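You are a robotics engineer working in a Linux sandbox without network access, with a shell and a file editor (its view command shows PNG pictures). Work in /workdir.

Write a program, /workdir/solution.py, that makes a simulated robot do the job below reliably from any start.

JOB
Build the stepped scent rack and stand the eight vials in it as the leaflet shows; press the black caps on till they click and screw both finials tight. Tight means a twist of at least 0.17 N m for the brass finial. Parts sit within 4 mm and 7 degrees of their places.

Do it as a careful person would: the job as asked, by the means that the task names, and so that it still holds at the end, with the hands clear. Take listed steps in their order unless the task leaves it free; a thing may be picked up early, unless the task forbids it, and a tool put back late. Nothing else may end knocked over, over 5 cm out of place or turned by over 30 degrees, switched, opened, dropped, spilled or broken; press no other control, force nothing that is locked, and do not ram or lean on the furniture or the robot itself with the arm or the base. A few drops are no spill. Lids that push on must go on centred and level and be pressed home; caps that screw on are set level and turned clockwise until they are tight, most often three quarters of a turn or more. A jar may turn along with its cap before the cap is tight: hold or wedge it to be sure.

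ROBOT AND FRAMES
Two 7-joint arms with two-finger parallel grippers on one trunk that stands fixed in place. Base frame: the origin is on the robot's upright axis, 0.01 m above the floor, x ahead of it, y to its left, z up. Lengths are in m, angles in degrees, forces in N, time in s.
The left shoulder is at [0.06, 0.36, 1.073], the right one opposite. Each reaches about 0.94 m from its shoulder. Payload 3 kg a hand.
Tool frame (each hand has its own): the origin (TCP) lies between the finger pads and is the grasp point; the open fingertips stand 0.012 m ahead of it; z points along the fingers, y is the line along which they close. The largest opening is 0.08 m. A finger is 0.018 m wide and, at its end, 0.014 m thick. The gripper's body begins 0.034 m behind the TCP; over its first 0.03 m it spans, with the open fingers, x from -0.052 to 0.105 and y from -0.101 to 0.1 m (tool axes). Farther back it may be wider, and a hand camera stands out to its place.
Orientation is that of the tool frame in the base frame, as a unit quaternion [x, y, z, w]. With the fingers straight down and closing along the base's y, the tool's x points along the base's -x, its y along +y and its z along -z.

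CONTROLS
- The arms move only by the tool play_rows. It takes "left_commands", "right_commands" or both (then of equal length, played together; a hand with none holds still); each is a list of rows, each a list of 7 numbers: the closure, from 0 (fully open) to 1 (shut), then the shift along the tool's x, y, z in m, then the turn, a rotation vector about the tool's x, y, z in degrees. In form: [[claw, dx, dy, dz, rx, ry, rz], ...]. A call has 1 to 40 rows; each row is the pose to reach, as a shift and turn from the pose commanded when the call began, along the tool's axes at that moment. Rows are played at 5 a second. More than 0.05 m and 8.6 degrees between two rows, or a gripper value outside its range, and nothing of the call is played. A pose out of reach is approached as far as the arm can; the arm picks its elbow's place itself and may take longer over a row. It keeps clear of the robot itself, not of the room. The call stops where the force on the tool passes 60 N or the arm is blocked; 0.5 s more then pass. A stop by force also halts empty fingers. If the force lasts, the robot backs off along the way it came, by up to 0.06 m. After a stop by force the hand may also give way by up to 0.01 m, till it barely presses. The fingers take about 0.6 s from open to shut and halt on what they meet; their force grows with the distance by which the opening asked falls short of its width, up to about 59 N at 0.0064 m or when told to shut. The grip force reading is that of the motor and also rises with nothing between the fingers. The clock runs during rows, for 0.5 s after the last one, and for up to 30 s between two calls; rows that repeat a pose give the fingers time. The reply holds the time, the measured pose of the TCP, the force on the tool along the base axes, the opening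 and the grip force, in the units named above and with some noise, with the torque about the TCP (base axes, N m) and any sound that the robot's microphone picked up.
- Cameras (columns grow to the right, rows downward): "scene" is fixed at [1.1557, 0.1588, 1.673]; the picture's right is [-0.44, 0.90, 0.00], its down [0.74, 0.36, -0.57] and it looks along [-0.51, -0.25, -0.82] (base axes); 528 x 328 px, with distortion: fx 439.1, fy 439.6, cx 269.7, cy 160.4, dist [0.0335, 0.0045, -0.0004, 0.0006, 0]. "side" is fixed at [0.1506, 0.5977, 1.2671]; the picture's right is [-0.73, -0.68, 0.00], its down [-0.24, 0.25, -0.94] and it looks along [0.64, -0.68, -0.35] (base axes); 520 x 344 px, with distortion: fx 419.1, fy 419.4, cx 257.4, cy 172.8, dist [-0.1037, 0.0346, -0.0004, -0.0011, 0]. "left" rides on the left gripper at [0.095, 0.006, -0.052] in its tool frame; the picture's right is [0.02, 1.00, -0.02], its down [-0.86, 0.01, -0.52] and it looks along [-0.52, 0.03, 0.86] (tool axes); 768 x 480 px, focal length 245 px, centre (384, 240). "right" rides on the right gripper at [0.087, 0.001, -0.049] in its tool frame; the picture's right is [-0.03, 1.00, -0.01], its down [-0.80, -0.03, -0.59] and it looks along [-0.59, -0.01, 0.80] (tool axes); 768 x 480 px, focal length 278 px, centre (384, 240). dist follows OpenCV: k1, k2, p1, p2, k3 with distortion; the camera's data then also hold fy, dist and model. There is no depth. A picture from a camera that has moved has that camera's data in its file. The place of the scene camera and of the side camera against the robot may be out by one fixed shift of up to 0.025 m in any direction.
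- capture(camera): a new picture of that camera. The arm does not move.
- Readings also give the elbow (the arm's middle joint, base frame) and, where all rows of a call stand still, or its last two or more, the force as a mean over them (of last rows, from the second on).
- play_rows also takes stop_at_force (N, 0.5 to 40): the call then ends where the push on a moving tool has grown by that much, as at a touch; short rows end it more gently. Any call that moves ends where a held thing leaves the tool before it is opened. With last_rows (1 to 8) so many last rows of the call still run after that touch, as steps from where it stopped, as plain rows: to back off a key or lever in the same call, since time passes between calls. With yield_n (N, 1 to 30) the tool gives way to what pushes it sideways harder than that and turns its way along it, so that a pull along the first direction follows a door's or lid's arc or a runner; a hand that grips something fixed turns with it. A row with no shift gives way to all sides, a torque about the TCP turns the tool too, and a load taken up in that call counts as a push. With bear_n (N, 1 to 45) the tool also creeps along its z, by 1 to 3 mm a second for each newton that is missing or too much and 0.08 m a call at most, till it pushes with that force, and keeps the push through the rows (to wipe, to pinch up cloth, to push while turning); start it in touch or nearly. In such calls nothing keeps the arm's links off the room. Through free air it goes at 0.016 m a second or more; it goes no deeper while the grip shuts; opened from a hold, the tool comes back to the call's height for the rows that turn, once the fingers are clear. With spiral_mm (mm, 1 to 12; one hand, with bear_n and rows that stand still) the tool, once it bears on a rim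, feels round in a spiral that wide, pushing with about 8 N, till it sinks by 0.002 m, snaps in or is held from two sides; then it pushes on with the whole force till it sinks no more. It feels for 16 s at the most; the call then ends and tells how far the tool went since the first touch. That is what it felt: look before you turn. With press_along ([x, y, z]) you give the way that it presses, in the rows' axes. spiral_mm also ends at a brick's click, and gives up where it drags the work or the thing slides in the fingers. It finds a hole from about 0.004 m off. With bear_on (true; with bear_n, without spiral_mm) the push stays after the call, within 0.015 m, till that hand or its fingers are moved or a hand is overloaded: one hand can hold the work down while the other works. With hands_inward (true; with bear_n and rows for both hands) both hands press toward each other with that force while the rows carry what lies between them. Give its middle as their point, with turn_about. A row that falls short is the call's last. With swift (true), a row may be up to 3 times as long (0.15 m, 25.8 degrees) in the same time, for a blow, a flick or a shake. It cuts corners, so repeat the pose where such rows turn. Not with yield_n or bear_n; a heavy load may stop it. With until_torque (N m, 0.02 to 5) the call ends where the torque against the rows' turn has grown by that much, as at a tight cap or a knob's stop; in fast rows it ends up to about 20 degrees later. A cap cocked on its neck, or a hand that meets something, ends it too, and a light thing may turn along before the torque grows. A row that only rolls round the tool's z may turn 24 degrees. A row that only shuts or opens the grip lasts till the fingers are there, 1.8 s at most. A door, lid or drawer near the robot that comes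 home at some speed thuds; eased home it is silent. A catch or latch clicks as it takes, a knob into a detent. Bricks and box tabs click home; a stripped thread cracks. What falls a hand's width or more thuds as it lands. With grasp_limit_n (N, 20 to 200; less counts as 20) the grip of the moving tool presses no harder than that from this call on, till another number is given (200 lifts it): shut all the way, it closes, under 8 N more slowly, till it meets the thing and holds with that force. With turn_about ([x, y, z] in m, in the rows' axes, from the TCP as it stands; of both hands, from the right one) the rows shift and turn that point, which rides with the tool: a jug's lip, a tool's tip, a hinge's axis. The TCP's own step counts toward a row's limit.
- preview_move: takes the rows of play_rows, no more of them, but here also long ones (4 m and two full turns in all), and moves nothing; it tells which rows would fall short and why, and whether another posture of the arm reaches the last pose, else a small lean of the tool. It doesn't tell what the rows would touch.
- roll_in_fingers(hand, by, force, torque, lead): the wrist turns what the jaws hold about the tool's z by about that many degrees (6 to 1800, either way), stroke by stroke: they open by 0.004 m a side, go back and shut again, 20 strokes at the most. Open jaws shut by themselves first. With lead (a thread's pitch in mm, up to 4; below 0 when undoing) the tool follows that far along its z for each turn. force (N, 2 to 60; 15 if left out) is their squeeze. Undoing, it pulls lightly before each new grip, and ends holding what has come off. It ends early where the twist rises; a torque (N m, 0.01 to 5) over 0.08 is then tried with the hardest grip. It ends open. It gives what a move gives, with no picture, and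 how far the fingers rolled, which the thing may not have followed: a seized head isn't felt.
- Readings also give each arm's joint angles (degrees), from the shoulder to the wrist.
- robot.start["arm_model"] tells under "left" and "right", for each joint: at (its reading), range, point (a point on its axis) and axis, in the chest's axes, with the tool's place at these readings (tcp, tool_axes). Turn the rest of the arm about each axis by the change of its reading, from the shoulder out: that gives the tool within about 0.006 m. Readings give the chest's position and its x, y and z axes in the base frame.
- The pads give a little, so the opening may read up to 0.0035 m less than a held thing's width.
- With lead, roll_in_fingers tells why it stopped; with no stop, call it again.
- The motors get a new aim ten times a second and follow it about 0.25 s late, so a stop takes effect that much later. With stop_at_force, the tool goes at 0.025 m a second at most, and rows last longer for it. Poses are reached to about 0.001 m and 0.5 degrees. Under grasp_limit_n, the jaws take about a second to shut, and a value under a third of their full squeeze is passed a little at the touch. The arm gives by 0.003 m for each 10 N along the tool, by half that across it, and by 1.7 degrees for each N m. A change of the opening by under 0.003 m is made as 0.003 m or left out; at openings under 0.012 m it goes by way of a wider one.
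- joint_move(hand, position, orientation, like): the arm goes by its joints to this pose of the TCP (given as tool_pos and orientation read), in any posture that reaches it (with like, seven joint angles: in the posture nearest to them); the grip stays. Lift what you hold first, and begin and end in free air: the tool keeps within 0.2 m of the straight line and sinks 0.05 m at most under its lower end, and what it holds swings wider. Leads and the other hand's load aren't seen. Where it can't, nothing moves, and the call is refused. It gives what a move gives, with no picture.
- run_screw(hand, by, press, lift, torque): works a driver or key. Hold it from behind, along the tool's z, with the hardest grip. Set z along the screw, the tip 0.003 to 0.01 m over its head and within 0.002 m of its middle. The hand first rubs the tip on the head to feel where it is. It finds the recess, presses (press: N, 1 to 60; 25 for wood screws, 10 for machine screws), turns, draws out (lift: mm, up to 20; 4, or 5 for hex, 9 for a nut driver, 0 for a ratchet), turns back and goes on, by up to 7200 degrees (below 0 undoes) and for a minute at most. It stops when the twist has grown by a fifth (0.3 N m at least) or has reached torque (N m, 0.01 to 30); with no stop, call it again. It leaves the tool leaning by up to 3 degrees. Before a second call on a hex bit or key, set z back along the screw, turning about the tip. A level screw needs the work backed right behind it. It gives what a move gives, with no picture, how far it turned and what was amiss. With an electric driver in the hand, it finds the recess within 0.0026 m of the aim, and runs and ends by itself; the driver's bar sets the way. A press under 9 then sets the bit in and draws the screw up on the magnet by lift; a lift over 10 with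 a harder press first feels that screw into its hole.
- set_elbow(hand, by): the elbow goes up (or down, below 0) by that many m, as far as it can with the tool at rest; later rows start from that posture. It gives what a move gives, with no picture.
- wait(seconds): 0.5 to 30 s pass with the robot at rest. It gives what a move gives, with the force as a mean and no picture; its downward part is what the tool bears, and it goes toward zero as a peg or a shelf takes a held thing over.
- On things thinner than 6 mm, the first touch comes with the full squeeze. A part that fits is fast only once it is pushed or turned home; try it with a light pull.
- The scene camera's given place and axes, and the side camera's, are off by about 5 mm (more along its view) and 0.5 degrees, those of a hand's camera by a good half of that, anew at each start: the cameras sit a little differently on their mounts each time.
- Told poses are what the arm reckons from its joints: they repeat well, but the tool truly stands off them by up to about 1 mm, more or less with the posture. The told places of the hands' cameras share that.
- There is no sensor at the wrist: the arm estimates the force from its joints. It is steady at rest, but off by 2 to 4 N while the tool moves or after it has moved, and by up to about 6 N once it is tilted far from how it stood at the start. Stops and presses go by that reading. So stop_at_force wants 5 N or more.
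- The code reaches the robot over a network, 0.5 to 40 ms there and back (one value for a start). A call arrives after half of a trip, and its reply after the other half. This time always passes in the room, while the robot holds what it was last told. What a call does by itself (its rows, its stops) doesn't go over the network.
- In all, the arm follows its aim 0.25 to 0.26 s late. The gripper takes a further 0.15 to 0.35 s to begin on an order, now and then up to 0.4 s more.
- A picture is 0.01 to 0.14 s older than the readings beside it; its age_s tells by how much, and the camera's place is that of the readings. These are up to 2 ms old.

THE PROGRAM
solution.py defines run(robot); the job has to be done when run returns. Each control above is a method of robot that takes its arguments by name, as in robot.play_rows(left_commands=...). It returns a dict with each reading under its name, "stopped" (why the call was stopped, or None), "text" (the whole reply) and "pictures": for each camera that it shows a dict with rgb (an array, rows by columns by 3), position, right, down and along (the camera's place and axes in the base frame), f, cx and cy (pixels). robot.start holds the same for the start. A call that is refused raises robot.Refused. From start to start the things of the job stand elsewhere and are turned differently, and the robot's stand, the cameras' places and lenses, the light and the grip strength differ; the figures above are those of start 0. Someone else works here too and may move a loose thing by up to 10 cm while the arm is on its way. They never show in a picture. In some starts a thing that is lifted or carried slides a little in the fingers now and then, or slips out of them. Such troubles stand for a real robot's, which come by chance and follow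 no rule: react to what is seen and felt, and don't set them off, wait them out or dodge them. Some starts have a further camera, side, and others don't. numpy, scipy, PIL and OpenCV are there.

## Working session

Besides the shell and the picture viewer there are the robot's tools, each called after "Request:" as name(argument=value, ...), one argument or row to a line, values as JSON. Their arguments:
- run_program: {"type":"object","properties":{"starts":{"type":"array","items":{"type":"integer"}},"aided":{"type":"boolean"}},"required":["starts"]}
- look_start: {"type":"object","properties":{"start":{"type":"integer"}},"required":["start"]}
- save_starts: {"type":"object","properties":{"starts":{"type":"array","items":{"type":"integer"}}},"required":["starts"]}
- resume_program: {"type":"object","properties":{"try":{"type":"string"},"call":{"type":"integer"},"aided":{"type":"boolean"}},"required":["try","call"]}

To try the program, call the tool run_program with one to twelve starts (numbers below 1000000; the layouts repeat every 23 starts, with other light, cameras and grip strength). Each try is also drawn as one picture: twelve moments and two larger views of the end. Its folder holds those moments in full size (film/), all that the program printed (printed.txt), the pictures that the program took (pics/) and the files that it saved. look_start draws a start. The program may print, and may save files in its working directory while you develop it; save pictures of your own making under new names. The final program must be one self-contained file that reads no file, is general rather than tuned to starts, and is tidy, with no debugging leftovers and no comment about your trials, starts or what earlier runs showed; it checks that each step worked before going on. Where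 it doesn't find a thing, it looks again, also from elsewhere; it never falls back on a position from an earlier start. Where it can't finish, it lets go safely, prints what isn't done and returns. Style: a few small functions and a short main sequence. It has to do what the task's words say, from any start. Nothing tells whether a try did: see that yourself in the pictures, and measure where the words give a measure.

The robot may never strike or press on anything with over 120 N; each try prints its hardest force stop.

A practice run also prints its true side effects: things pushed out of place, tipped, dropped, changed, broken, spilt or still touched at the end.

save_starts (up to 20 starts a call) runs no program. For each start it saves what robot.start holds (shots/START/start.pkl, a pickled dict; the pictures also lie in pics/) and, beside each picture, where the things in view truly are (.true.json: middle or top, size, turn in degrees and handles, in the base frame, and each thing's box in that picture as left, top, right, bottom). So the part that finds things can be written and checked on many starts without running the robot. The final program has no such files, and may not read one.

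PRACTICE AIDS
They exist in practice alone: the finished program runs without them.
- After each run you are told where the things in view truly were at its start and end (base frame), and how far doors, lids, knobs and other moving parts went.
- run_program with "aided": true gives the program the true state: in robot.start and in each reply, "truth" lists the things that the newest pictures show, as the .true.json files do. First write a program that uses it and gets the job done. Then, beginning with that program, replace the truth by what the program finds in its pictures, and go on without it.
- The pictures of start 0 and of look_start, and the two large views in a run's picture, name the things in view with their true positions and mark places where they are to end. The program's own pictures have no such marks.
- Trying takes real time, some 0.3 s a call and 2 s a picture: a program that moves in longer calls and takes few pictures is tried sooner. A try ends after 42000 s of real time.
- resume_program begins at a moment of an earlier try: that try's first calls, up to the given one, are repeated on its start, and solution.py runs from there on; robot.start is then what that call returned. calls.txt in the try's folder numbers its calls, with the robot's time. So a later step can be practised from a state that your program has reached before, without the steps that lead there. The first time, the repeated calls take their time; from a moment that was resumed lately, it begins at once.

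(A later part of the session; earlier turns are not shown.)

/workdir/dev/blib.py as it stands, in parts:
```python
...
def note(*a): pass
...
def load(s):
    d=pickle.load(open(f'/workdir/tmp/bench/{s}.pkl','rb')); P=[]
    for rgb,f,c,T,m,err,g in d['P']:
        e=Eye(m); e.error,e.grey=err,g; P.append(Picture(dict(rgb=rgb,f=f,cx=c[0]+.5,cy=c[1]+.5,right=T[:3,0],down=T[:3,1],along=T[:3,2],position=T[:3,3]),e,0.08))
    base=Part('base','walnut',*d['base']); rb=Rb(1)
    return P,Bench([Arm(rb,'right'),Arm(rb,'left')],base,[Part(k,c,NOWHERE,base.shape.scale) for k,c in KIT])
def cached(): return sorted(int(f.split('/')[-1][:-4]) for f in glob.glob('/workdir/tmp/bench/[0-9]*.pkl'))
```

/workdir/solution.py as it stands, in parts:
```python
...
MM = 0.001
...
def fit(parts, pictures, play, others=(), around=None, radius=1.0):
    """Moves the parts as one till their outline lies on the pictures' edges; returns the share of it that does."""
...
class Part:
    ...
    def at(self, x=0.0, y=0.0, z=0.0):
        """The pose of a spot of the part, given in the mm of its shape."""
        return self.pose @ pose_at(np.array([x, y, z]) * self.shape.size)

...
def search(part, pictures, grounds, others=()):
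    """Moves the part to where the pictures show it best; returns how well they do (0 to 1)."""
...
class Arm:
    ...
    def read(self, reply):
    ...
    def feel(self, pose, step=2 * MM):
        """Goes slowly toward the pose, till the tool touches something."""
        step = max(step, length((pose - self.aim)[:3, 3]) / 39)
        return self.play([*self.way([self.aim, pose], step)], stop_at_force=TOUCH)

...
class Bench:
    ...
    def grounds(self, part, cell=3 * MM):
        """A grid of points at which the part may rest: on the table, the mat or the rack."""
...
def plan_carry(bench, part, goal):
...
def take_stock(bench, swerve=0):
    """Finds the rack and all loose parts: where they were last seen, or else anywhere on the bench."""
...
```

Request:
run_program(
  starts=[124,125,126,127,128,129,130,131,132,133,134,135],
)

```text
start 124: the program crashed; ended at 55 s after 33 calls; force stops 0; side effects: none; picture: runs/044_start124/film.png
truly, at the start (base frame, m): stepped side middle [0.72, -0.127, 0.886], turned 90.0 degrees; stepped side middle [0.711, -0.101, 0.886], turned 95.0 degrees; three well rail middle [0.702, -0.502, 0.848], turned -85.0 degrees; red essence vial middle [0.83, -0.049, 0.838], turned 90.0 degrees; green essence vial middle [0.596, 0.033, 0.859], turned 153.0 degrees; blue essence vial middle [0.755, -0.035, 0.859], turned 60.0 degrees; three well rail middle [0.587, -0.539, 0.845], turned -79.0 degrees; yellow essence vial middle [0.6, -0.05, 0.859], turned 10.0 degrees; pink essence vial middle [0.606, -0.01, 0.859], turned -12.0 degrees; teal essence vial middle [0.696, 0.0, 0.859], turned -85.0 degrees; two well rail middle [0.768, -0.525, 0.848], turned 91.0 degrees; purple essence vial middle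 [0.658, -0.054, 0.859], turned -95.0 degrees; orange essence vial middle [0.762, 0.05, 0.859], turned 97.0 degrees; black pin cap middle [0.584, -0.145, 0.842], turned 180.0 degrees; black pin cap middle [0.603, -0.319, 0.842], turned -90.0 degrees; black pin cap middle [0.626, -0.161, 0.842], turned -81.0 degrees
truly, at the end (base frame, m): stepped side middle [0.72, -0.127, 0.886], turned 90.0 degrees; stepped side middle [0.711, -0.101, 0.886], turned 95.0 degrees; three well rail middle [0.702, -0.502, 0.848], turned -85.0 degrees; red essence vial middle [0.83, -0.049, 0.838], turned 90.0 degrees; green essence vial middle [0.596, 0.033, 0.859], turned 153.0 degrees; blue essence vial middle [0.755, -0.035, 0.859], turned 60.0 degrees; three well rail middle [0.587, -0.539, 0.845], turned -79.0 degrees; yellow essence vial middle [0.6, -0.05, 0.859], turned 10.0 degrees; pink essence vial middle [0.606, -0.01, 0.859], turned -12.0 degrees; teal essence vial middle [0.696, 0.0, 0.859], turned -85.0 degrees; two well rail middle [0.768, -0.525, 0.848], turned 91.0 degrees; purple essence vial middle [0.658, -0.054, 0.859], turned -95.0 degrees; orange essence vial middle [0.762, 0.05, 0.859], turned 97.0 degrees; black pin cap middle [0.584, -0.145, 0.842], turned 180.0 degrees; black pin cap middle [0.603, -0.319, 0.842], turned -90.0 degrees; black pin cap middle [0.626, -0.161, 0.842], turned -81.0 degrees
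Traceback (most recent call last):
  File "solution.py", line 1543, in run
    take_stock(bench)
    ~~~~~~~~~~^^^^^^^
  File "solution.py", line 1162, in take_stock
    sort_colours(vials, pictures, bench.parts)
    ~~~~~~~~~~~~^^^^^^^^^^^^^^^^^^^^^^^^^^^^^^
  File "solution.py", line 734, in sort_colours
    poses = {colour: vial.pose for vial, colour in zip(vials, colours) if misfit < 0.6}
                                                                          ^^^^^^
NameError: name 'misfit' is not defined

start 125: the program crashed; ended at 54 s after 33 calls; force stops 0; side effects: none; picture: runs/044_start125/film.png
truly, at the start (base frame, m): stepped side middle [0.739, -0.135, 0.875], turned 87.0 degrees; stepped side middle [0.73, -0.103, 0.875], turned 88.0 degrees; three well rail middle [0.686, -0.531, 0.836], turned -85.0 degrees; red essence vial middle [0.667, -0.032, 0.848], turned -156.0 degrees; purple essence vial middle [0.79, -0.024, 0.848], turned 34.0 degrees; teal essence vial middle [0.806, 0.037, 0.848], turned 10.0 degrees; three well rail middle [0.621, -0.518, 0.836], turned 88.0 degrees; orange essence vial middle [0.711, -0.061, 0.848], turned 79.0 degrees; green essence vial middle [0.606, -0.028, 0.848], turned -87.0 degrees; pink essence vial middle [0.748, 0.007, 0.848], turned 156.0 degrees; two well rail middle [0.755, -0.535, 0.836], turned -93.0 degrees; blue essence vial middle [0.683, 0.045, 0.848], turned -50.0 degrees; yellow essence vial middle [0.623, 0.035, 0.848], turned -168.0 degrees; black pin cap middle [0.579, -0.168, 0.822], turned -68.0 degrees; black pin cap middle [0.605, -0.116, 0.83], turned 131.0 degrees; black pin cap middle [0.646, -0.219, 0.83], turned 172.0 degrees
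truly, at the end (base frame, m): stepped side middle [0.739, -0.135, 0.875], turned 87.0 degrees; stepped side middle [0.73, -0.103, 0.875], turned 88.0 degrees; three well rail middle [0.686, -0.531, 0.836], turned -85.0 degrees; red essence vial middle [0.667, -0.032, 0.848], turned -156.0 degrees; purple essence vial middle [0.79, -0.024, 0.848], turned 34.0 degrees; teal essence vial middle [0.806, 0.037, 0.848], turned 10.0 degrees; three well rail middle [0.621, -0.518, 0.836], turned 88.0 degrees; orange essence vial middle [0.711, -0.061, 0.848], turned 79.0 degrees; green essence vial middle [0.606, -0.028, 0.848], turned -87.0 degrees; pink essence vial middle [0.748, 0.007, 0.848], turned 156.0 degrees; two well rail middle [0.755, -0.535, 0.836], turned -93.0 degrees; blue essence vial middle [0.683, 0.045, 0.848], turned -50.0 degrees; yellow essence vial middle [0.623, 0.035, 0.848], turned -168.0 degrees; black pin cap middle [0.579, -0.168, 0.822], turned -68.0 degrees; black pin cap middle [0.605, -0.116, 0.83], turned 131.0 degrees; black pin cap middle [0.646, -0.219, 0.83], turned 172.0 degrees
Traceback (most recent call last):
  File "solution.py", line 1543, in run
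    take_stock(bench)
    ~~~~~~~~~~^^^^^^^
  File "solution.py", line 1162, in take_stock
    sort_colours(vials, pictures, bench.parts)
    ~~~~~~~~~~~~^^^^^^^^^^^^^^^^^^^^^^^^^^^^^^
  File "solution.py", line 734, in sort_colours
    poses = {colour: vial.pose for vial, colour in zip(vials, colours) if misfit < 0.6}
                                                                          ^^^^^^
NameError: name 'misfit' is not defined

start 126: the program crashed; ended at 53 s after 33 calls; force stops 0; side effects: none; picture: runs/044_start126/film.png
truly, at the start (base frame, m): stepped side middle [0.789, -0.044, 0.881], turned 93.0 degrees; stepped side middle [0.783, -0.019, 0.881], turned 91.0 degrees; three well rail middle [0.76, -0.471, 0.842], turned 93.0 degrees; red essence vial middle [0.816, 0.106, 0.854], turned -77.0 degrees; purple essence vial middle [0.637, 0.015, 0.854], turned -172.0 degrees; teal essence vial middle [0.843, 0.076, 0.854], turned 75.0 degrees; three well rail middle [0.662, -0.449, 0.838], turned 79.0 degrees; orange essence vial middle [0.756, 0.083, 0.854], turned 39.0 degrees; green essence vial middle [0.717, 0.091, 0.854], turned 66.0 degrees; pink essence vial middle [0.663, 0.128, 0.854], turned -120.0 degrees; two well rail middle [0.844, -0.449, 0.842], turned -87.0 degrees; blue essence vial middle [0.72, 0.053, 0.854], turned 31.0 degrees; yellow essence vial middle [0.78, 0.147, 0.854], turned 176.0 degrees; black pin cap middle [0.697, -0.161, 0.836], turned -30.0 degrees; black pin cap middle [0.654, -0.287, 0.836], turned 179.0 degrees; black pin cap middle [0.642, -0.063, 0.836], turned -169.0 degrees
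truly, at the end (base frame, m): stepped side middle [0.789, -0.044, 0.881], turned 93.0 degrees; stepped side middle [0.783, -0.019, 0.881], turned 91.0 degrees; three well rail middle [0.76, -0.471, 0.842], turned 93.0 degrees; red essence vial middle [0.816, 0.106, 0.854], turned -77.0 degrees; purple essence vial middle [0.637, 0.015, 0.854], turned -172.0 degrees; teal essence vial middle [0.843, 0.076, 0.854], turned 75.0 degrees; three well rail middle [0.662, -0.449, 0.838], turned 79.0 degrees; orange essence vial middle [0.756, 0.083, 0.854], turned 39.0 degrees; green essence vial middle [0.717, 0.091, 0.854], turned 66.0 degrees; pink essence vial middle [0.663, 0.128, 0.854], turned -120.0 degrees; two well rail middle [0.844, -0.449, 0.842], turned -87.0 degrees; blue essence vial middle [0.72, 0.053, 0.854], turned 31.0 degrees; yellow essence vial middle [0.78, 0.147, 0.854], turned 176.0 degrees; black pin cap middle [0.697, -0.161, 0.836], turned -30.0 degrees; black pin cap middle [0.654, -0.287, 0.836], turned 179.0 degrees; black pin cap middle [0.642, -0.063, 0.836], turned -169.0 degrees
Traceback (most recent call last):
  File "solution.py", line 1543, in run
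    take_stock(bench)
    ~~~~~~~~~~^^^^^^^
  File "solution.py", line 1162, in take_stock
    sort_colours(vials, pictures, bench.parts)
    ~~~~~~~~~~~~^^^^^^^^^^^^^^^^^^^^^^^^^^^^^^
  File "solution.py", line 734, in sort_colours
    poses = {colour: vial.pose for vial, colour in zip(vials, colours) if misfit < 0.6}
                                                                          ^^^^^^
NameError: name 'misfit' is not defined

start 127: the program crashed; ended at 53 s after 33 calls; force stops 0; side effects: none; picture: runs/044_start127/film.png
truly, at the start (base frame, m): stepped side middle [0.695, 0.017, 0.879], turned 92.0 degrees; stepped side middle [0.693, 0.068, 0.879], turned 92.0 degrees; three well rail middle [0.684, -0.375, 0.84], turned 90.0 degrees; red essence vial middle [0.691, 0.185, 0.852], turned -120.0 degrees; green essence vial middle [0.636, 0.095, 0.852], turned 60.0 degrees; teal essence vial middle [0.67, 0.115, 0.852], turned 95.0 degrees; three well rail middle [0.738, -0.406, 0.84], turned 90.0 degrees; orange essence vial middle [0.724, 0.168, 0.852], turned -144.0 degrees; yellow essence vial middle [0.619, 0.139, 0.852], turned 140.0 degrees; blue essence vial middle [0.757, 0.106, 0.852], turned -71.0 degrees; two well rail middle [0.59, -0.397, 0.84], turned 76.0 degrees; pink essence vial middle [0.559, 0.172, 0.852], turned -24.0 degrees; purple essence vial middle [0.595, 0.096, 0.852], turned -175.0 degrees; black pin cap middle [0.556, -0.052, 0.834], turned -56.0 degrees; black pin cap middle [0.608, -0.086, 0.834], turned -174.0 degrees; black pin cap middle [0.598, -0.007, 0.834], turned 67.0 degrees
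truly, at the end (base frame, m): stepped side middle [0.695, 0.017, 0.879], turned 92.0 degrees; stepped side middle [0.693, 0.068, 0.879], turned 92.0 degrees; three well rail middle [0.684, -0.375, 0.84], turned 90.0 degrees; red essence vial middle [0.691, 0.185, 0.852], turned -120.0 degrees; green essence vial middle [0.636, 0.095, 0.852], turned 60.0 degrees; teal essence vial middle [0.67, 0.115, 0.852], turned 95.0 degrees; three well rail middle [0.738, -0.406, 0.84], turned 90.0 degrees; orange essence vial middle [0.724, 0.168, 0.852], turned -144.0 degrees; yellow essence vial middle [0.619, 0.139, 0.852], turned 140.0 degrees; blue essence vial middle [0.757, 0.106, 0.852], turned -71.0 degrees; two well rail middle [0.59, -0.397, 0.84], turned 76.0 degrees; pink essence vial middle [0.559, 0.172, 0.852], turned -24.0 degrees; purple essence vial middle [0.595, 0.096, 0.852], turned -175.0 degrees; black pin cap middle [0.556, -0.052, 0.834], turned -56.0 degrees; black pin cap middle [0.608, -0.086, 0.834], turned -174.0 degrees; black pin cap middle [0.598, -0.007, 0.834], turned 67.0 degrees
Traceback (most recent call last):
  File "solution.py", line 1543, in run
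    take_stock(bench)
    ~~~~~~~~~~^^^^^^^
  File "solution.py", line 1162, in take_stock
    sort_colours(vials, pictures, bench.parts)
    ~~~~~~~~~~~~^^^^^^^^^^^^^^^^^^^^^^^^^^^^^^
  File "solution.py", line 734, in sort_colours
    poses = {colour: vial.pose for vial, colour in zip(vials, colours) if misfit < 0.6}
                                                                          ^^^^^^
NameError: name 'misfit' is not defined

start 128: the program crashed; ended at 56 s after 37 calls; force stops 0; side effects: none; picture: runs/044_start128/film.png
truly, at the start (base frame, m): stepped side middle [0.755, -0.157, 0.871], turned 84.0 degrees; stepped side middle [0.748, -0.128, 0.871], turned 82.0 degrees; three well rail middle [0.627, -0.533, 0.835], turned -100.0 degrees; red essence vial middle [0.795, -0.044, 0.846], turned -96.0 degrees; green essence vial middle [0.824, -0.018, 0.846], turned -28.0 degrees; blue essence vial middle [0.647, -0.033, 0.846], turned -176.0 degrees; three well rail middle [0.761, -0.537, 0.835], turned 83.0 degrees; yellow essence vial middle [0.787, 0.021, 0.846], turned -173.0 degrees; pink essence vial middle [0.671, 0.025, 0.846], turned 24.0 degrees; teal essence vial middle [0.662, -0.07, 0.846], turned -139.0 degrees; two well rail middle [0.699, -0.524, 0.835], turned -100.0 degrees; purple essence vial middle [0.759, -0.028, 0.846], turned -6.0 degrees; orange essence vial middle [0.702, -0.043, 0.846], turned 42.0 degrees; black pin cap middle [0.658, -0.113, 0.829], turned -25.0 degrees; black pin cap middle [0.563, -0.496, 0.821], turned 152.0 degrees; black pin cap middle [0.581, -0.347, 0.821], turned -174.0 degrees
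truly, at the end (base frame, m): stepped side middle [0.755, -0.157, 0.871], turned 84.0 degrees; stepped side middle [0.748, -0.128, 0.871], turned 82.0 degrees; three well rail middle [0.627, -0.533, 0.835], turned -100.0 degrees; red essence vial middle [0.795, -0.044, 0.846], turned -96.0 degrees; green essence vial middle [0.824, -0.018, 0.846], turned -28.0 degrees; blue essence vial middle [0.647, -0.033, 0.846], turned -176.0 degrees; three well rail middle [0.761, -0.537, 0.835], turned 83.0 degrees; yellow essence vial middle [0.787, 0.021, 0.846], turned -173.0 degrees; pink essence vial middle [0.671, 0.025, 0.846], turned 24.0 degrees; teal essence vial middle [0.662, -0.07, 0.846], turned -139.0 degrees; two well rail middle [0.699, -0.524, 0.835], turned -100.0 degrees; purple essence vial middle [0.759, -0.028, 0.846], turned -6.0 degrees; orange essence vial middle [0.702, -0.043, 0.846], turned 42.0 degrees; black pin cap middle [0.658, -0.113, 0.829], turned -25.0 degrees; black pin cap middle [0.563, -0.496, 0.821], turned 152.0 degrees; black pin cap middle [0.581, -0.347, 0.821], turned -174.0 degrees
Traceback (most recent call last):
  File "solution.py", line 1543, in run
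    take_stock(bench)
    ~~~~~~~~~~^^^^^^^
  File "solution.py", line 1162, in take_stock
    sort_colours(vials, pictures, bench.parts)
    ~~~~~~~~~~~~^^^^^^^^^^^^^^^^^^^^^^^^^^^^^^
  File "solution.py", line 734, in sort_colours
    poses = {colour: vial.pose for vial, colour in zip(vials, colours) if misfit < 0.6}
                                                                          ^^^^^^
NameError: name 'misfit' is not defined

start 129: the program crashed; ended at 54 s after 33 calls; force stops 0; side effects: none; picture: runs/044_start129/film.png
truly, at the start (base frame, m): stepped side middle [0.694, -0.127, 0.873], turned 90.0 degrees; stepped side middle [0.695, -0.078, 0.873], turned 90.0 degrees; three well rail middle [0.649, -0.514, 0.835], turned 84.0 degrees; red essence vial middle [0.589, -0.014, 0.846], turned 15.0 degrees; teal essence vial middle [0.61, -0.07, 0.846], turned -15.0 degrees; purple essence vial middle [0.719, -0.03, 0.846], turned -8.0 degrees; three well rail middle [0.546, -0.525, 0.83], turned 100.0 degrees; pink essence vial middle [0.748, 0.011, 0.846], turned 111.0 degrees; orange essence vial middle [0.701, 0.047, 0.846], turned -58.0 degrees; green essence vial middle [0.631, 0.016, 0.846], turned -4.0 degrees; two well rail middle [0.727, -0.52, 0.835], turned -90.0 degrees; yellow essence vial middle [0.642, -0.021, 0.846], turned -45.0 degrees; blue essence vial middle [0.562, -0.036, 0.846], turned -87.0 degrees; black pin cap middle [0.583, -0.209, 0.829], turned 96.0 degrees; black pin cap middle [0.553, -0.077, 0.829], turned 142.0 degrees; black pin cap middle [0.616, -0.11, 0.829], turned -173.0 degrees
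truly, at the end (base frame, m): stepped side middle [0.694, -0.127, 0.873], turned 90.0 degrees; stepped side middle [0.695, -0.078, 0.873], turned 90.0 degrees; three well rail middle [0.649, -0.514, 0.835], turned 84.0 degrees; red essence vial middle [0.589, -0.014, 0.846], turned 15.0 degrees; teal essence vial middle [0.61, -0.07, 0.846], turned -15.0 degrees; purple essence vial middle [0.719, -0.03, 0.846], turned -8.0 degrees; three well rail middle [0.546, -0.525, 0.83], turned 100.0 degrees; pink essence vial middle [0.748, 0.011, 0.846], turned 111.0 degrees; orange essence vial middle [0.701, 0.047, 0.846], turned -58.0 degrees; green essence vial middle [0.631, 0.016, 0.846], turned -4.0 degrees; two well rail middle [0.727, -0.52, 0.835], turned -90.0 degrees; yellow essence vial middle [0.642, -0.021, 0.846], turned -45.0 degrees; blue essence vial middle [0.562, -0.036, 0.846], turned -87.0 degrees; black pin cap middle [0.583, -0.209, 0.829], turned 96.0 degrees; black pin cap middle [0.553, -0.077, 0.829], turned 142.0 degrees; black pin cap middle [0.616, -0.11, 0.829], turned -173.0 degrees
Traceback (most recent call last):
  File "solution.py", line 1543, in run
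    take_stock(bench)
    ~~~~~~~~~~^^^^^^^
  File "solution.py", line 1162, in take_stock
    sort_colours(vials, pictures, bench.parts)
    ~~~~~~~~~~~~^^^^^^^^^^^^^^^^^^^^^^^^^^^^^^
  File "solution.py", line 734, in sort_colours
    poses = {colour: vial.pose for vial, colour in zip(vials, colours) if misfit < 0.6}
                                                                          ^^^^^^
NameError: name 'misfit' is not defined

start 130: the program crashed; ended at 54 s after 33 calls; force stops 0; side effects: none; picture: runs/044_start130/film.png
truly, at the start (base frame, m): stepped side middle [0.735, -0.066, 0.886], turned 90.0 degrees; stepped side middle [0.741, 0.0, 0.886], turned 93.0 degrees; three well rail middle [0.692, -0.499, 0.849], turned 76.0 degrees; red essence vial middle [0.799, 0.075, 0.86], turned -112.0 degrees; green essence vial middle [0.773, 0.03, 0.86], turned -103.0 degrees; teal essence vial middle [0.65, 0.079, 0.86], turned 55.0 degrees; three well rail middle [0.79, -0.495, 0.849], turned -104.0 degrees; orange essence vial middle [0.612, -0.025, 0.86], turned 137.0 degrees; yellow essence vial middle [0.636, 0.027, 0.86], turned -45.0 degrees; blue essence vial middle [0.745, 0.079, 0.86], turned -146.0 degrees; two well rail middle [0.637, -0.473, 0.849], turned 81.0 degrees; pink essence vial middle [0.697, 0.075, 0.86], turned 142.0 degrees; purple essence vial middle [0.684, 0.031, 0.86], turned -31.0 degrees; black pin cap middle [0.609, -0.402, 0.842], turned 8.0 degrees; black pin cap middle [0.631, -0.051, 0.842], turned 61.0 degrees; black pin cap middle [0.651, -0.103, 0.842], turned 78.0 degrees
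truly, at the end (base frame, m): stepped side middle [0.735, -0.066, 0.886], turned 90.0 degrees; stepped side middle [0.741, 0.0, 0.886], turned 93.0 degrees; three well rail middle [0.692, -0.499, 0.849], turned 76.0 degrees; red essence vial middle [0.799, 0.075, 0.86], turned -112.0 degrees; green essence vial middle [0.773, 0.03, 0.86], turned -103.0 degrees; teal essence vial middle [0.65, 0.079, 0.86], turned 55.0 degrees; three well rail middle [0.79, -0.495, 0.849], turned -104.0 degrees; orange essence vial middle [0.612, -0.025, 0.86], turned 137.0 degrees; yellow essence vial middle [0.636, 0.027, 0.86], turned -45.0 degrees; blue essence vial middle [0.745, 0.079, 0.86], turned -146.0 degrees; two well rail middle [0.637, -0.473, 0.849], turned 81.0 degrees; pink essence vial middle [0.697, 0.075, 0.86], turned 142.0 degrees; purple essence vial middle [0.684, 0.031, 0.86], turned -31.0 degrees; black pin cap middle [0.609, -0.402, 0.842], turned 8.0 degrees; black pin cap middle [0.631, -0.051, 0.842], turned 61.0 degrees; black pin cap middle [0.651, -0.103, 0.842], turned 78.0 degrees
Traceback (most recent call last):
  File "solution.py", line 1543, in run
    take_stock(bench)
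    ~~~~~~~~~~^^^^^^^
  File "solution.py", line 1162, in take_stock
    sort_colours(vials, pictures, bench.parts)
    ~~~~~~~~~~~~^^^^^^^^^^^^^^^^^^^^^^^^^^^^^^
  File "solution.py", line 734, in sort_colours
    poses = {colour: vial.pose for vial, colour in zip(vials, colours) if misfit < 0.6}
                                                                          ^^^^^^
NameError: name 'misfit' is not defined

start 131: the program crashed; ended at 54 s after 33 calls; force stops 0; side effects: none; picture: runs/044_start131/film.png
truly, at the start (base frame, m): stepped side middle [0.823, 0.097, 0.877], turned 90.0 degrees; stepped side middle [0.815, 0.175, 0.877], turned 95.0 degrees; three well rail middle [0.819, -0.298, 0.838], turned 82.0 degrees; red essence vial middle [0.688, 0.24, 0.85], turned 92.0 degrees; green essence vial middle [0.677, 0.273, 0.85], turned 1.0 degrees; orange essence vial middle [0.86, 0.217, 0.85], turned 47.0 degrees; three well rail middle [0.716, -0.351, 0.834], turned 105.0 degrees; pink essence vial middle [0.811, 0.229, 0.85], turned 67.0 degrees; yellow essence vial middle [0.806, 0.265, 0.85], turned 53.0 degrees; teal essence vial middle [0.75, 0.212, 0.85], turned 54.0 degrees; two well rail middle [0.886, -0.29, 0.838], turned 90.0 degrees; purple essence vial middle [0.844, 0.273, 0.85], turned -63.0 degrees; blue essence vial middle [0.697, 0.188, 0.85], turned -47.0 degrees; black pin cap middle [0.675, 0.144, 0.832], turned -114.0 degrees; black pin cap middle [0.657, 0.082, 0.824], turned 76.0 degrees; black pin cap middle [0.667, 0.001, 0.824], turned 8.0 degrees
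truly, at the end (base frame, m): stepped side middle [0.823, 0.097, 0.877], turned 90.0 degrees; stepped side middle [0.815, 0.175, 0.877], turned 95.0 degrees; three well rail middle [0.819, -0.298, 0.838], turned 82.0 degrees; red essence vial middle [0.688, 0.24, 0.85], turned 92.0 degrees; green essence vial middle [0.677, 0.273, 0.85], turned 1.0 degrees; orange essence vial middle [0.86, 0.217, 0.85], turned 47.0 degrees; three well rail middle [0.716, -0.351, 0.834], turned 105.0 degrees; pink essence vial middle [0.811, 0.229, 0.85], turned 67.0 degrees; yellow essence vial middle [0.806, 0.265, 0.85], turned 53.0 degrees; teal essence vial middle [0.75, 0.212, 0.85], turned 54.0 degrees; two well rail middle [0.886, -0.29, 0.838], turned 90.0 degrees; purple essence vial middle [0.844, 0.273, 0.85], turned -63.0 degrees; blue essence vial middle [0.697, 0.188, 0.85], turned -47.0 degrees; black pin cap middle [0.675, 0.144, 0.832], turned -114.0 degrees; black pin cap middle [0.657, 0.082, 0.824], turned 76.0 degrees; black pin cap middle [0.667, 0.001, 0.824], turned 8.0 degrees
Traceback (most recent call last):
  File "solution.py", line 1543, in run
    take_stock(bench)
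    ~~~~~~~~~~^^^^^^^
  File "solution.py", line 1162, in take_stock
    sort_colours(vials, pictures, bench.parts)
    ~~~~~~~~~~~~^^^^^^^^^^^^^^^^^^^^^^^^^^^^^^
  File "solution.py", line 734, in sort_colours
    poses = {colour: vial.pose for vial, colour in zip(vials, colours) if misfit < 0.6}
                                                                          ^^^^^^
NameError: name 'misfit' is not defined

start 132: the program crashed; ended at 57 s after 37 calls; force stops 0; side effects: none; picture: runs/044_start132/film.png
truly, at the start (base frame, m): stepped side middle [0.787, -0.133, 0.869], turned 93.0 degrees; stepped side middle [0.792, -0.103, 0.869], turned 89.0 degrees; three well rail middle [0.689, -0.548, 0.832], turned 90.0 degrees; red essence vial middle [0.798, -0.022, 0.843], turned 126.0 degrees; green essence vial middle [0.673, -0.049, 0.843], turned -164.0 degrees; orange essence vial middle [0.829, 0.016, 0.843], turned 68.0 degrees; three well rail middle [0.815, -0.558, 0.832], turned -82.0 degrees; pink essence vial middle [0.779, 0.022, 0.843], turned -115.0 degrees; yellow essence vial middle [0.669, 0.001, 0.843], turned 26.0 degrees; teal essence vial middle [0.84, -0.047, 0.843], turned -142.0 degrees; two well rail middle [0.747, -0.543, 0.832], turned -87.0 degrees; purple essence vial middle [0.734, 0.023, 0.843], turned -61.0 degrees; blue essence vial middle [0.742, -0.069, 0.843], turned -169.0 degrees; black pin cap middle [0.663, -0.196, 0.826], turned 0.0 degrees; black pin cap middle [0.688, -0.095, 0.826], turned -111.0 degrees; black pin cap middle [0.681, -0.39, 0.826], turned 149.0 degrees
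truly, at the end (base frame, m): stepped side middle [0.787, -0.133, 0.869], turned 93.0 degrees; stepped side middle [0.792, -0.103, 0.869], turned 89.0 degrees; three well rail middle [0.689, -0.548, 0.832], turned 90.0 degrees; red essence vial middle [0.798, -0.022, 0.843], turned 126.0 degrees; green essence vial middle [0.673, -0.049, 0.843], turned -164.0 degrees; orange essence vial middle [0.829, 0.016, 0.843], turned 68.0 degrees; three well rail middle [0.815, -0.558, 0.832], turned -82.0 degrees; pink essence vial middle [0.779, 0.022, 0.843], turned -115.0 degrees; yellow essence vial middle [0.669, 0.001, 0.843], turned 26.0 degrees; teal essence vial middle [0.84, -0.047, 0.843], turned -142.0 degrees; two well rail middle [0.747, -0.543, 0.832], turned -87.0 degrees; purple essence vial middle [0.734, 0.023, 0.843], turned -61.0 degrees; blue essence vial middle [0.742, -0.069, 0.843], turned -169.0 degrees; black pin cap middle [0.663, -0.196, 0.826], turned 0.0 degrees; black pin cap middle [0.688, -0.095, 0.826], turned -111.0 degrees; black pin cap middle [0.681, -0.39, 0.826], turned 149.0 degrees
Traceback (most recent call last):
  File "solution.py", line 1543, in run
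    take_stock(bench)
    ~~~~~~~~~~^^^^^^^
  File "solution.py", line 1162, in take_stock
    sort_colours(vials, pictures, bench.parts)
    ~~~~~~~~~~~~^^^^^^^^^^^^^^^^^^^^^^^^^^^^^^
  File "solution.py", line 734, in sort_colours
    poses = {colour: vial.pose for vial, colour in zip(vials, colours) if misfit < 0.6}
                                                                          ^^^^^^
NameError: name 'misfit' is not defined

start 133: the program crashed; ended at 54 s after 33 calls; force stops 0; side effects: none; picture: runs/044_start133/film.png
truly, at the start (base frame, m): stepped side middle [0.698, -0.102, 0.884], turned 88.0 degrees; stepped side middle [0.7, -0.051, 0.884], turned 88.0 degrees; three well rail middle [0.729, -0.502, 0.845], turned 75.0 degrees; red essence vial middle [0.586, 0.053, 0.857], turned 105.0 degrees; yellow essence vial middle [0.778, 0.001, 0.857], turned -52.0 degrees; orange essence vial middle [0.727, -0.001, 0.857], turned -38.0 degrees; three well rail middle [0.647, -0.5, 0.845], turned 88.0 degrees; pink essence vial middle [0.772, 0.069, 0.857], turned -11.0 degrees; green essence vial middle [0.627, 0.059, 0.857], turned -97.0 degrees; purple essence vial middle [0.674, 0.063, 0.857], turned 126.0 degrees; two well rail middle [0.572, -0.519, 0.845], turned -78.0 degrees; teal essence vial middle [0.682, -0.002, 0.857], turned 50.0 degrees; blue essence vial middle [0.557, -0.011, 0.857], turned 127.0 degrees; black pin cap middle [0.593, -0.164, 0.839], turned 50.0 degrees; black pin cap middle [0.557, -0.203, 0.839], turned 80.0 degrees; black pin cap middle [0.623, -0.073, 0.839], turned 24.0 degrees
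truly, at the end (base frame, m): stepped side middle [0.698, -0.102, 0.884], turned 88.0 degrees; stepped side middle [0.7, -0.051, 0.884], turned 88.0 degrees; three well rail middle [0.729, -0.502, 0.845], turned 75.0 degrees; red essence vial middle [0.586, 0.053, 0.857], turned 105.0 degrees; yellow essence vial middle [0.778, 0.001, 0.857], turned -52.0 degrees; orange essence vial middle [0.727, -0.001, 0.857], turned -38.0 degrees; three well rail middle [0.647, -0.5, 0.845], turned 88.0 degrees; pink essence vial middle [0.772, 0.069, 0.857], turned -11.0 degrees; green essence vial middle [0.627, 0.059, 0.857], turned -97.0 degrees; purple essence vial middle [0.674, 0.063, 0.857], turned 126.0 degrees; two well rail middle [0.572, -0.519, 0.845], turned -78.0 degrees; teal essence vial middle [0.682, -0.002, 0.857], turned 50.0 degrees; blue essence vial middle [0.557, -0.011, 0.857], turned 127.0 degrees; black pin cap middle [0.593, -0.164, 0.839], turned 50.0 degrees; black pin cap middle [0.557, -0.203, 0.839], turned 80.0 degrees; black pin cap middle [0.623, -0.073, 0.839], turned 24.0 degrees
Traceback (most recent call last):
  File "solution.py", line 1543, in run
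    take_stock(bench)
    ~~~~~~~~~~^^^^^^^
  File "solution.py", line 1162, in take_stock
    sort_colours(vials, pictures, bench.parts)
    ~~~~~~~~~~~~^^^^^^^^^^^^^^^^^^^^^^^^^^^^^^
  File "solution.py", line 734, in sort_colours
    poses = {colour: vial.pose for vial, colour in zip(vials, colours) if misfit < 0.6}
                                                                          ^^^^^^
NameError: name 'misfit' is not defined

start 134: the program crashed; ended at 57 s after 37 calls; force stops 0; side effects: none; picture: runs/044_start134/film.png
truly, at the start (base frame, m): stepped side middle [0.796, -0.203, 0.887], turned 84.0 degrees; stepped side middle [0.814, -0.14, 0.887], turned 83.0 degrees; three well rail middle [0.799, -0.58, 0.85], turned 74.0 degrees; red essence vial middle [0.681, -0.102, 0.861], turned -66.0 degrees; purple essence vial middle [0.737, -0.089, 0.861], turned -59.0 degrees; teal essence vial middle [0.761, -0.036, 0.861], turned 48.0 degrees; three well rail middle [0.648, -0.595, 0.85], turned 90.0 degrees; yellow essence vial middle [0.819, -0.074, 0.861], turned -78.0 degrees; pink essence vial middle [0.708, -0.143, 0.861], turned -88.0 degrees; blue essence vial middle [0.696, -0.011, 0.861], turned 2.0 degrees; two well rail middle [0.736, -0.575, 0.85], turned -104.0 degrees; orange essence vial middle [0.869, -0.067, 0.861], turned -113.0 degrees; green essence vial middle [0.842, -0.1, 0.861], turned 112.0 degrees; black pin cap middle [0.646, -0.168, 0.836], turned -170.0 degrees; black pin cap middle [0.652, -0.254, 0.844], turned 132.0 degrees; black pin cap middle [0.691, -0.18, 0.844], turned -59.0 degrees
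truly, at the end (base frame, m): stepped side middle [0.796, -0.203, 0.887], turned 84.0 degrees; stepped side middle [0.814, -0.14, 0.887], turned 83.0 degrees; three well rail middle [0.799, -0.58, 0.85], turned 74.0 degrees; red essence vial middle [0.681, -0.102, 0.861], turned -66.0 degrees; purple essence vial middle [0.737, -0.089, 0.861], turned -59.0 degrees; teal essence vial middle [0.761, -0.036, 0.861], turned 48.0 degrees; three well rail middle [0.648, -0.595, 0.85], turned 90.0 degrees; yellow essence vial middle [0.819, -0.074, 0.861], turned -78.0 degrees; pink essence vial middle [0.708, -0.143, 0.861], turned -88.0 degrees; blue essence vial middle [0.696, -0.011, 0.861], turned 2.0 degrees; two well rail middle [0.736, -0.575, 0.85], turned -104.0 degrees; orange essence vial middle [0.869, -0.067, 0.861], turned -113.0 degrees; green essence vial middle [0.842, -0.1, 0.861], turned 112.0 degrees; black pin cap middle [0.646, -0.168, 0.836], turned -170.0 degrees; black pin cap middle [0.652, -0.254, 0.844], turned 132.0 degrees; black pin cap middle [0.691, -0.18, 0.844], turned -59.0 degrees
Traceback (most recent call last):
  File "solution.py", line 1543, in run
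    take_stock(bench)
    ~~~~~~~~~~^^^^^^^
  File "solution.py", line 1162, in take_stock
    sort_colours(vials, pictures, bench.parts)
    ~~~~~~~~~~~~^^^^^^^^^^^^^^^^^^^^^^^^^^^^^^
  File "solution.py", line 734, in sort_colours
    poses = {colour: vial.pose for vial, colour in zip(vials, colours) if misfit < 0.6}
                                                                          ^^^^^^
NameError: name 'misfit' is not defined

start 135: the program crashed; ended at 57 s after 37 calls; force stops 0; side effects: none; picture: runs/044_start135/film.png
truly, at the start (base frame, m): stepped side middle [0.704, -0.163, 0.882], turned 82.0 degrees; stepped side middle [0.715, -0.115, 0.882], turned 81.0 degrees; three well rail middle [0.637, -0.533, 0.844], turned -85.0 degrees; red essence vial middle [0.753, 0.009, 0.856], turned -72.0 degrees; purple essence vial middle [0.604, 0.011, 0.856], turned 159.0 degrees; teal essence vial middle [0.674, -0.06, 0.856], turned 11.0 degrees; three well rail middle [0.711, -0.55, 0.844], turned 83.0 degrees; yellow essence vial middle [0.717, -0.066, 0.856], turned -90.0 degrees; pink essence vial middle [0.724, 0.034, 0.856], turned 30.0 degrees; blue essence vial middle [0.651, 0.006, 0.856], turned -94.0 degrees; two well rail middle [0.563, -0.545, 0.844], turned 88.0 degrees; orange essence vial middle [0.625, -0.046, 0.856], turned 42.0 degrees; green essence vial middle [0.786, -0.046, 0.856], turned 4.0 degrees; black pin cap middle [0.547, -0.209, 0.83], turned 5.0 degrees; black pin cap middle [0.569, -0.263, 0.838], turned -54.0 degrees; black pin cap middle [0.597, -0.404, 0.838], turned -39.0 degrees
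truly, at the end (base frame, m): stepped side middle [0.704, -0.163, 0.882], turned 82.0 degrees; stepped side middle [0.715, -0.115, 0.882], turned 81.0 degrees; three well rail middle [0.637, -0.533, 0.844], turned -85.0 degrees; red essence vial middle [0.753, 0.009, 0.856], turned -72.0 degrees; purple essence vial middle [0.604, 0.011, 0.856], turned 159.0 degrees; teal essence vial middle [0.674, -0.06, 0.856], turned 11.0 degrees; three well rail middle [0.711, -0.55, 0.844], turned 83.0 degrees; yellow essence vial middle [0.717, -0.066, 0.856], turned -90.0 degrees; pink essence vial middle [0.724, 0.034, 0.856], turned 30.0 degrees; blue essence vial middle [0.651, 0.006, 0.856], turned -94.0 degrees; two well rail middle [0.563, -0.545, 0.844], turned 88.0 degrees; orange essence vial middle [0.625, -0.046, 0.856], turned 42.0 degrees; green essence vial middle [0.786, -0.046, 0.856], turned 4.0 degrees; black pin cap middle [0.547, -0.209, 0.83], turned 5.0 degrees; black pin cap middle [0.569, -0.263, 0.838], turned -54.0 degrees; black pin cap middle [0.597, -0.404, 0.838], turned -39.0 degrees
Traceback (most recent call last):
  File "solution.py", line 1543, in run
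    take_stock(bench)
    ~~~~~~~~~~^^^^^^^
  File "solution.py", line 1162, in take_stock
    sort_colours(vials, pictures, bench.parts)
    ~~~~~~~~~~~~^^^^^^^^^^^^^^^^^^^^^^^^^^^^^^
  File "solution.py", line 734, in sort_colours
    poses = {colour: vial.pose for vial, colour in zip(vials, colours) if misfit < 0.6}
                                                                          ^^^^^^
NameError: name 'misfit' is not defined
```

```bash
cd /workdir; cat dev/final.py
```

```text
import glob,re
s=''.join(open(f).read() for f in sorted(glob.glob('/workdir/dev/[a-z]_*.py')))
for a,b in [('note("BASE", base, search(base, pictures, bench.grounds(base, 6 * MM)))','search(base, pictures, bench.grounds(base, 6 * MM))'),
            ('note("rack", bench.base, fit(bench.rack, pictures, play, bench.parts))','fit(bench.rack, pictures, play, bench.parts)'),
            ('support = fit([local]','fit([local]'),('reply = arm.feel(','arm.feel('),
            ('colours, misfit = name_colours(tints, [vial','colours, _ = name_colours(tints, [vial')]:
    assert s.count(a)==1,a; s=s.replace(a,b)
s=''.join(l for l in s.splitlines(True) if not re.match(r'\s*(if .*: )?note\(|\s*watch\(|\s*before=',l)).rstrip()+'\n'
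assert 'note' not in s
open('/workdir/solution.py','w').write(s)
```

```bash
cd /workdir; cat > dev/final.py <<'E'
import glob,re,dis,builtins
s=''.join(open(f).read() for f in sorted(glob.glob('/workdir/dev/[a-z]_*.py')))
for a,b in [('note("BASE", base, search(base, pictures, bench.grounds(base, 6 * MM)))','search(base, pictures, bench.grounds(base, 6 * MM))'),
            ('note("rack", bench.base, fit(bench.rack, pictures, play, bench.parts))','fit(bench.rack, pictures, play, bench.parts)'),
            ('support = fit([local]','fit([local]'),('reply = arm.feel(','arm.feel(')]:
    assert s.count(a)==1,a; s=s.replace(a,b)
s=''.join(l for l in s.splitlines(True) if not re.match(r'\s*(if .*: )?note\(|\s*watch\(|\s*before=',l)).rstrip()+'\n'
assert 'note' not in s
code=compile(s,'solution.py','exec'); G={}; exec(code,G)
def check(c):
    for i in dis.get_instructions(c):
        assert i.opname!='LOAD_GLOBAL' or i.argval in G or hasattr(builtins,i.argval),(c.co_name,i.argval)
    for k in c.co_consts:
        if hasattr(k,'co_code'): check(k)
check(code); assert max(map(len,s.split('\n')))<=120
open('/workdir/solution.py','w').write(s); print('built; all names defined')
E
python dev/final.py && cat > dev/smoke.py <<'E'
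"the built file on recorded pictures"
exec(open('/workdir/dev/blib.py').read())
del note
exec(compile(open('/workdir/solution.py').read(),'solution.py','exec'))
P,B=load(cached()[0])
overview=lambda bench,swerve: P
take_stock(B); print([(q.name,(q.middle/MM).round()[:2].tolist()) for q in B.loose][4:9])
print(plan_carry(B,B.loose[3],B.base.at(0,-90,6)).cost)
E
python dev/smoke.py; cp solution.py tmp/final_v3.py
```

```text
built; all names defined
[('oak side', [776.0, 77.0]), ('red vial', [627.0, 212.0]), ('orange vial', [633.0, 103.0]), ('yellow vial', [771.0, 177.0]), ('green vial', [834.0, 166.0])]
13.62404744981265
```

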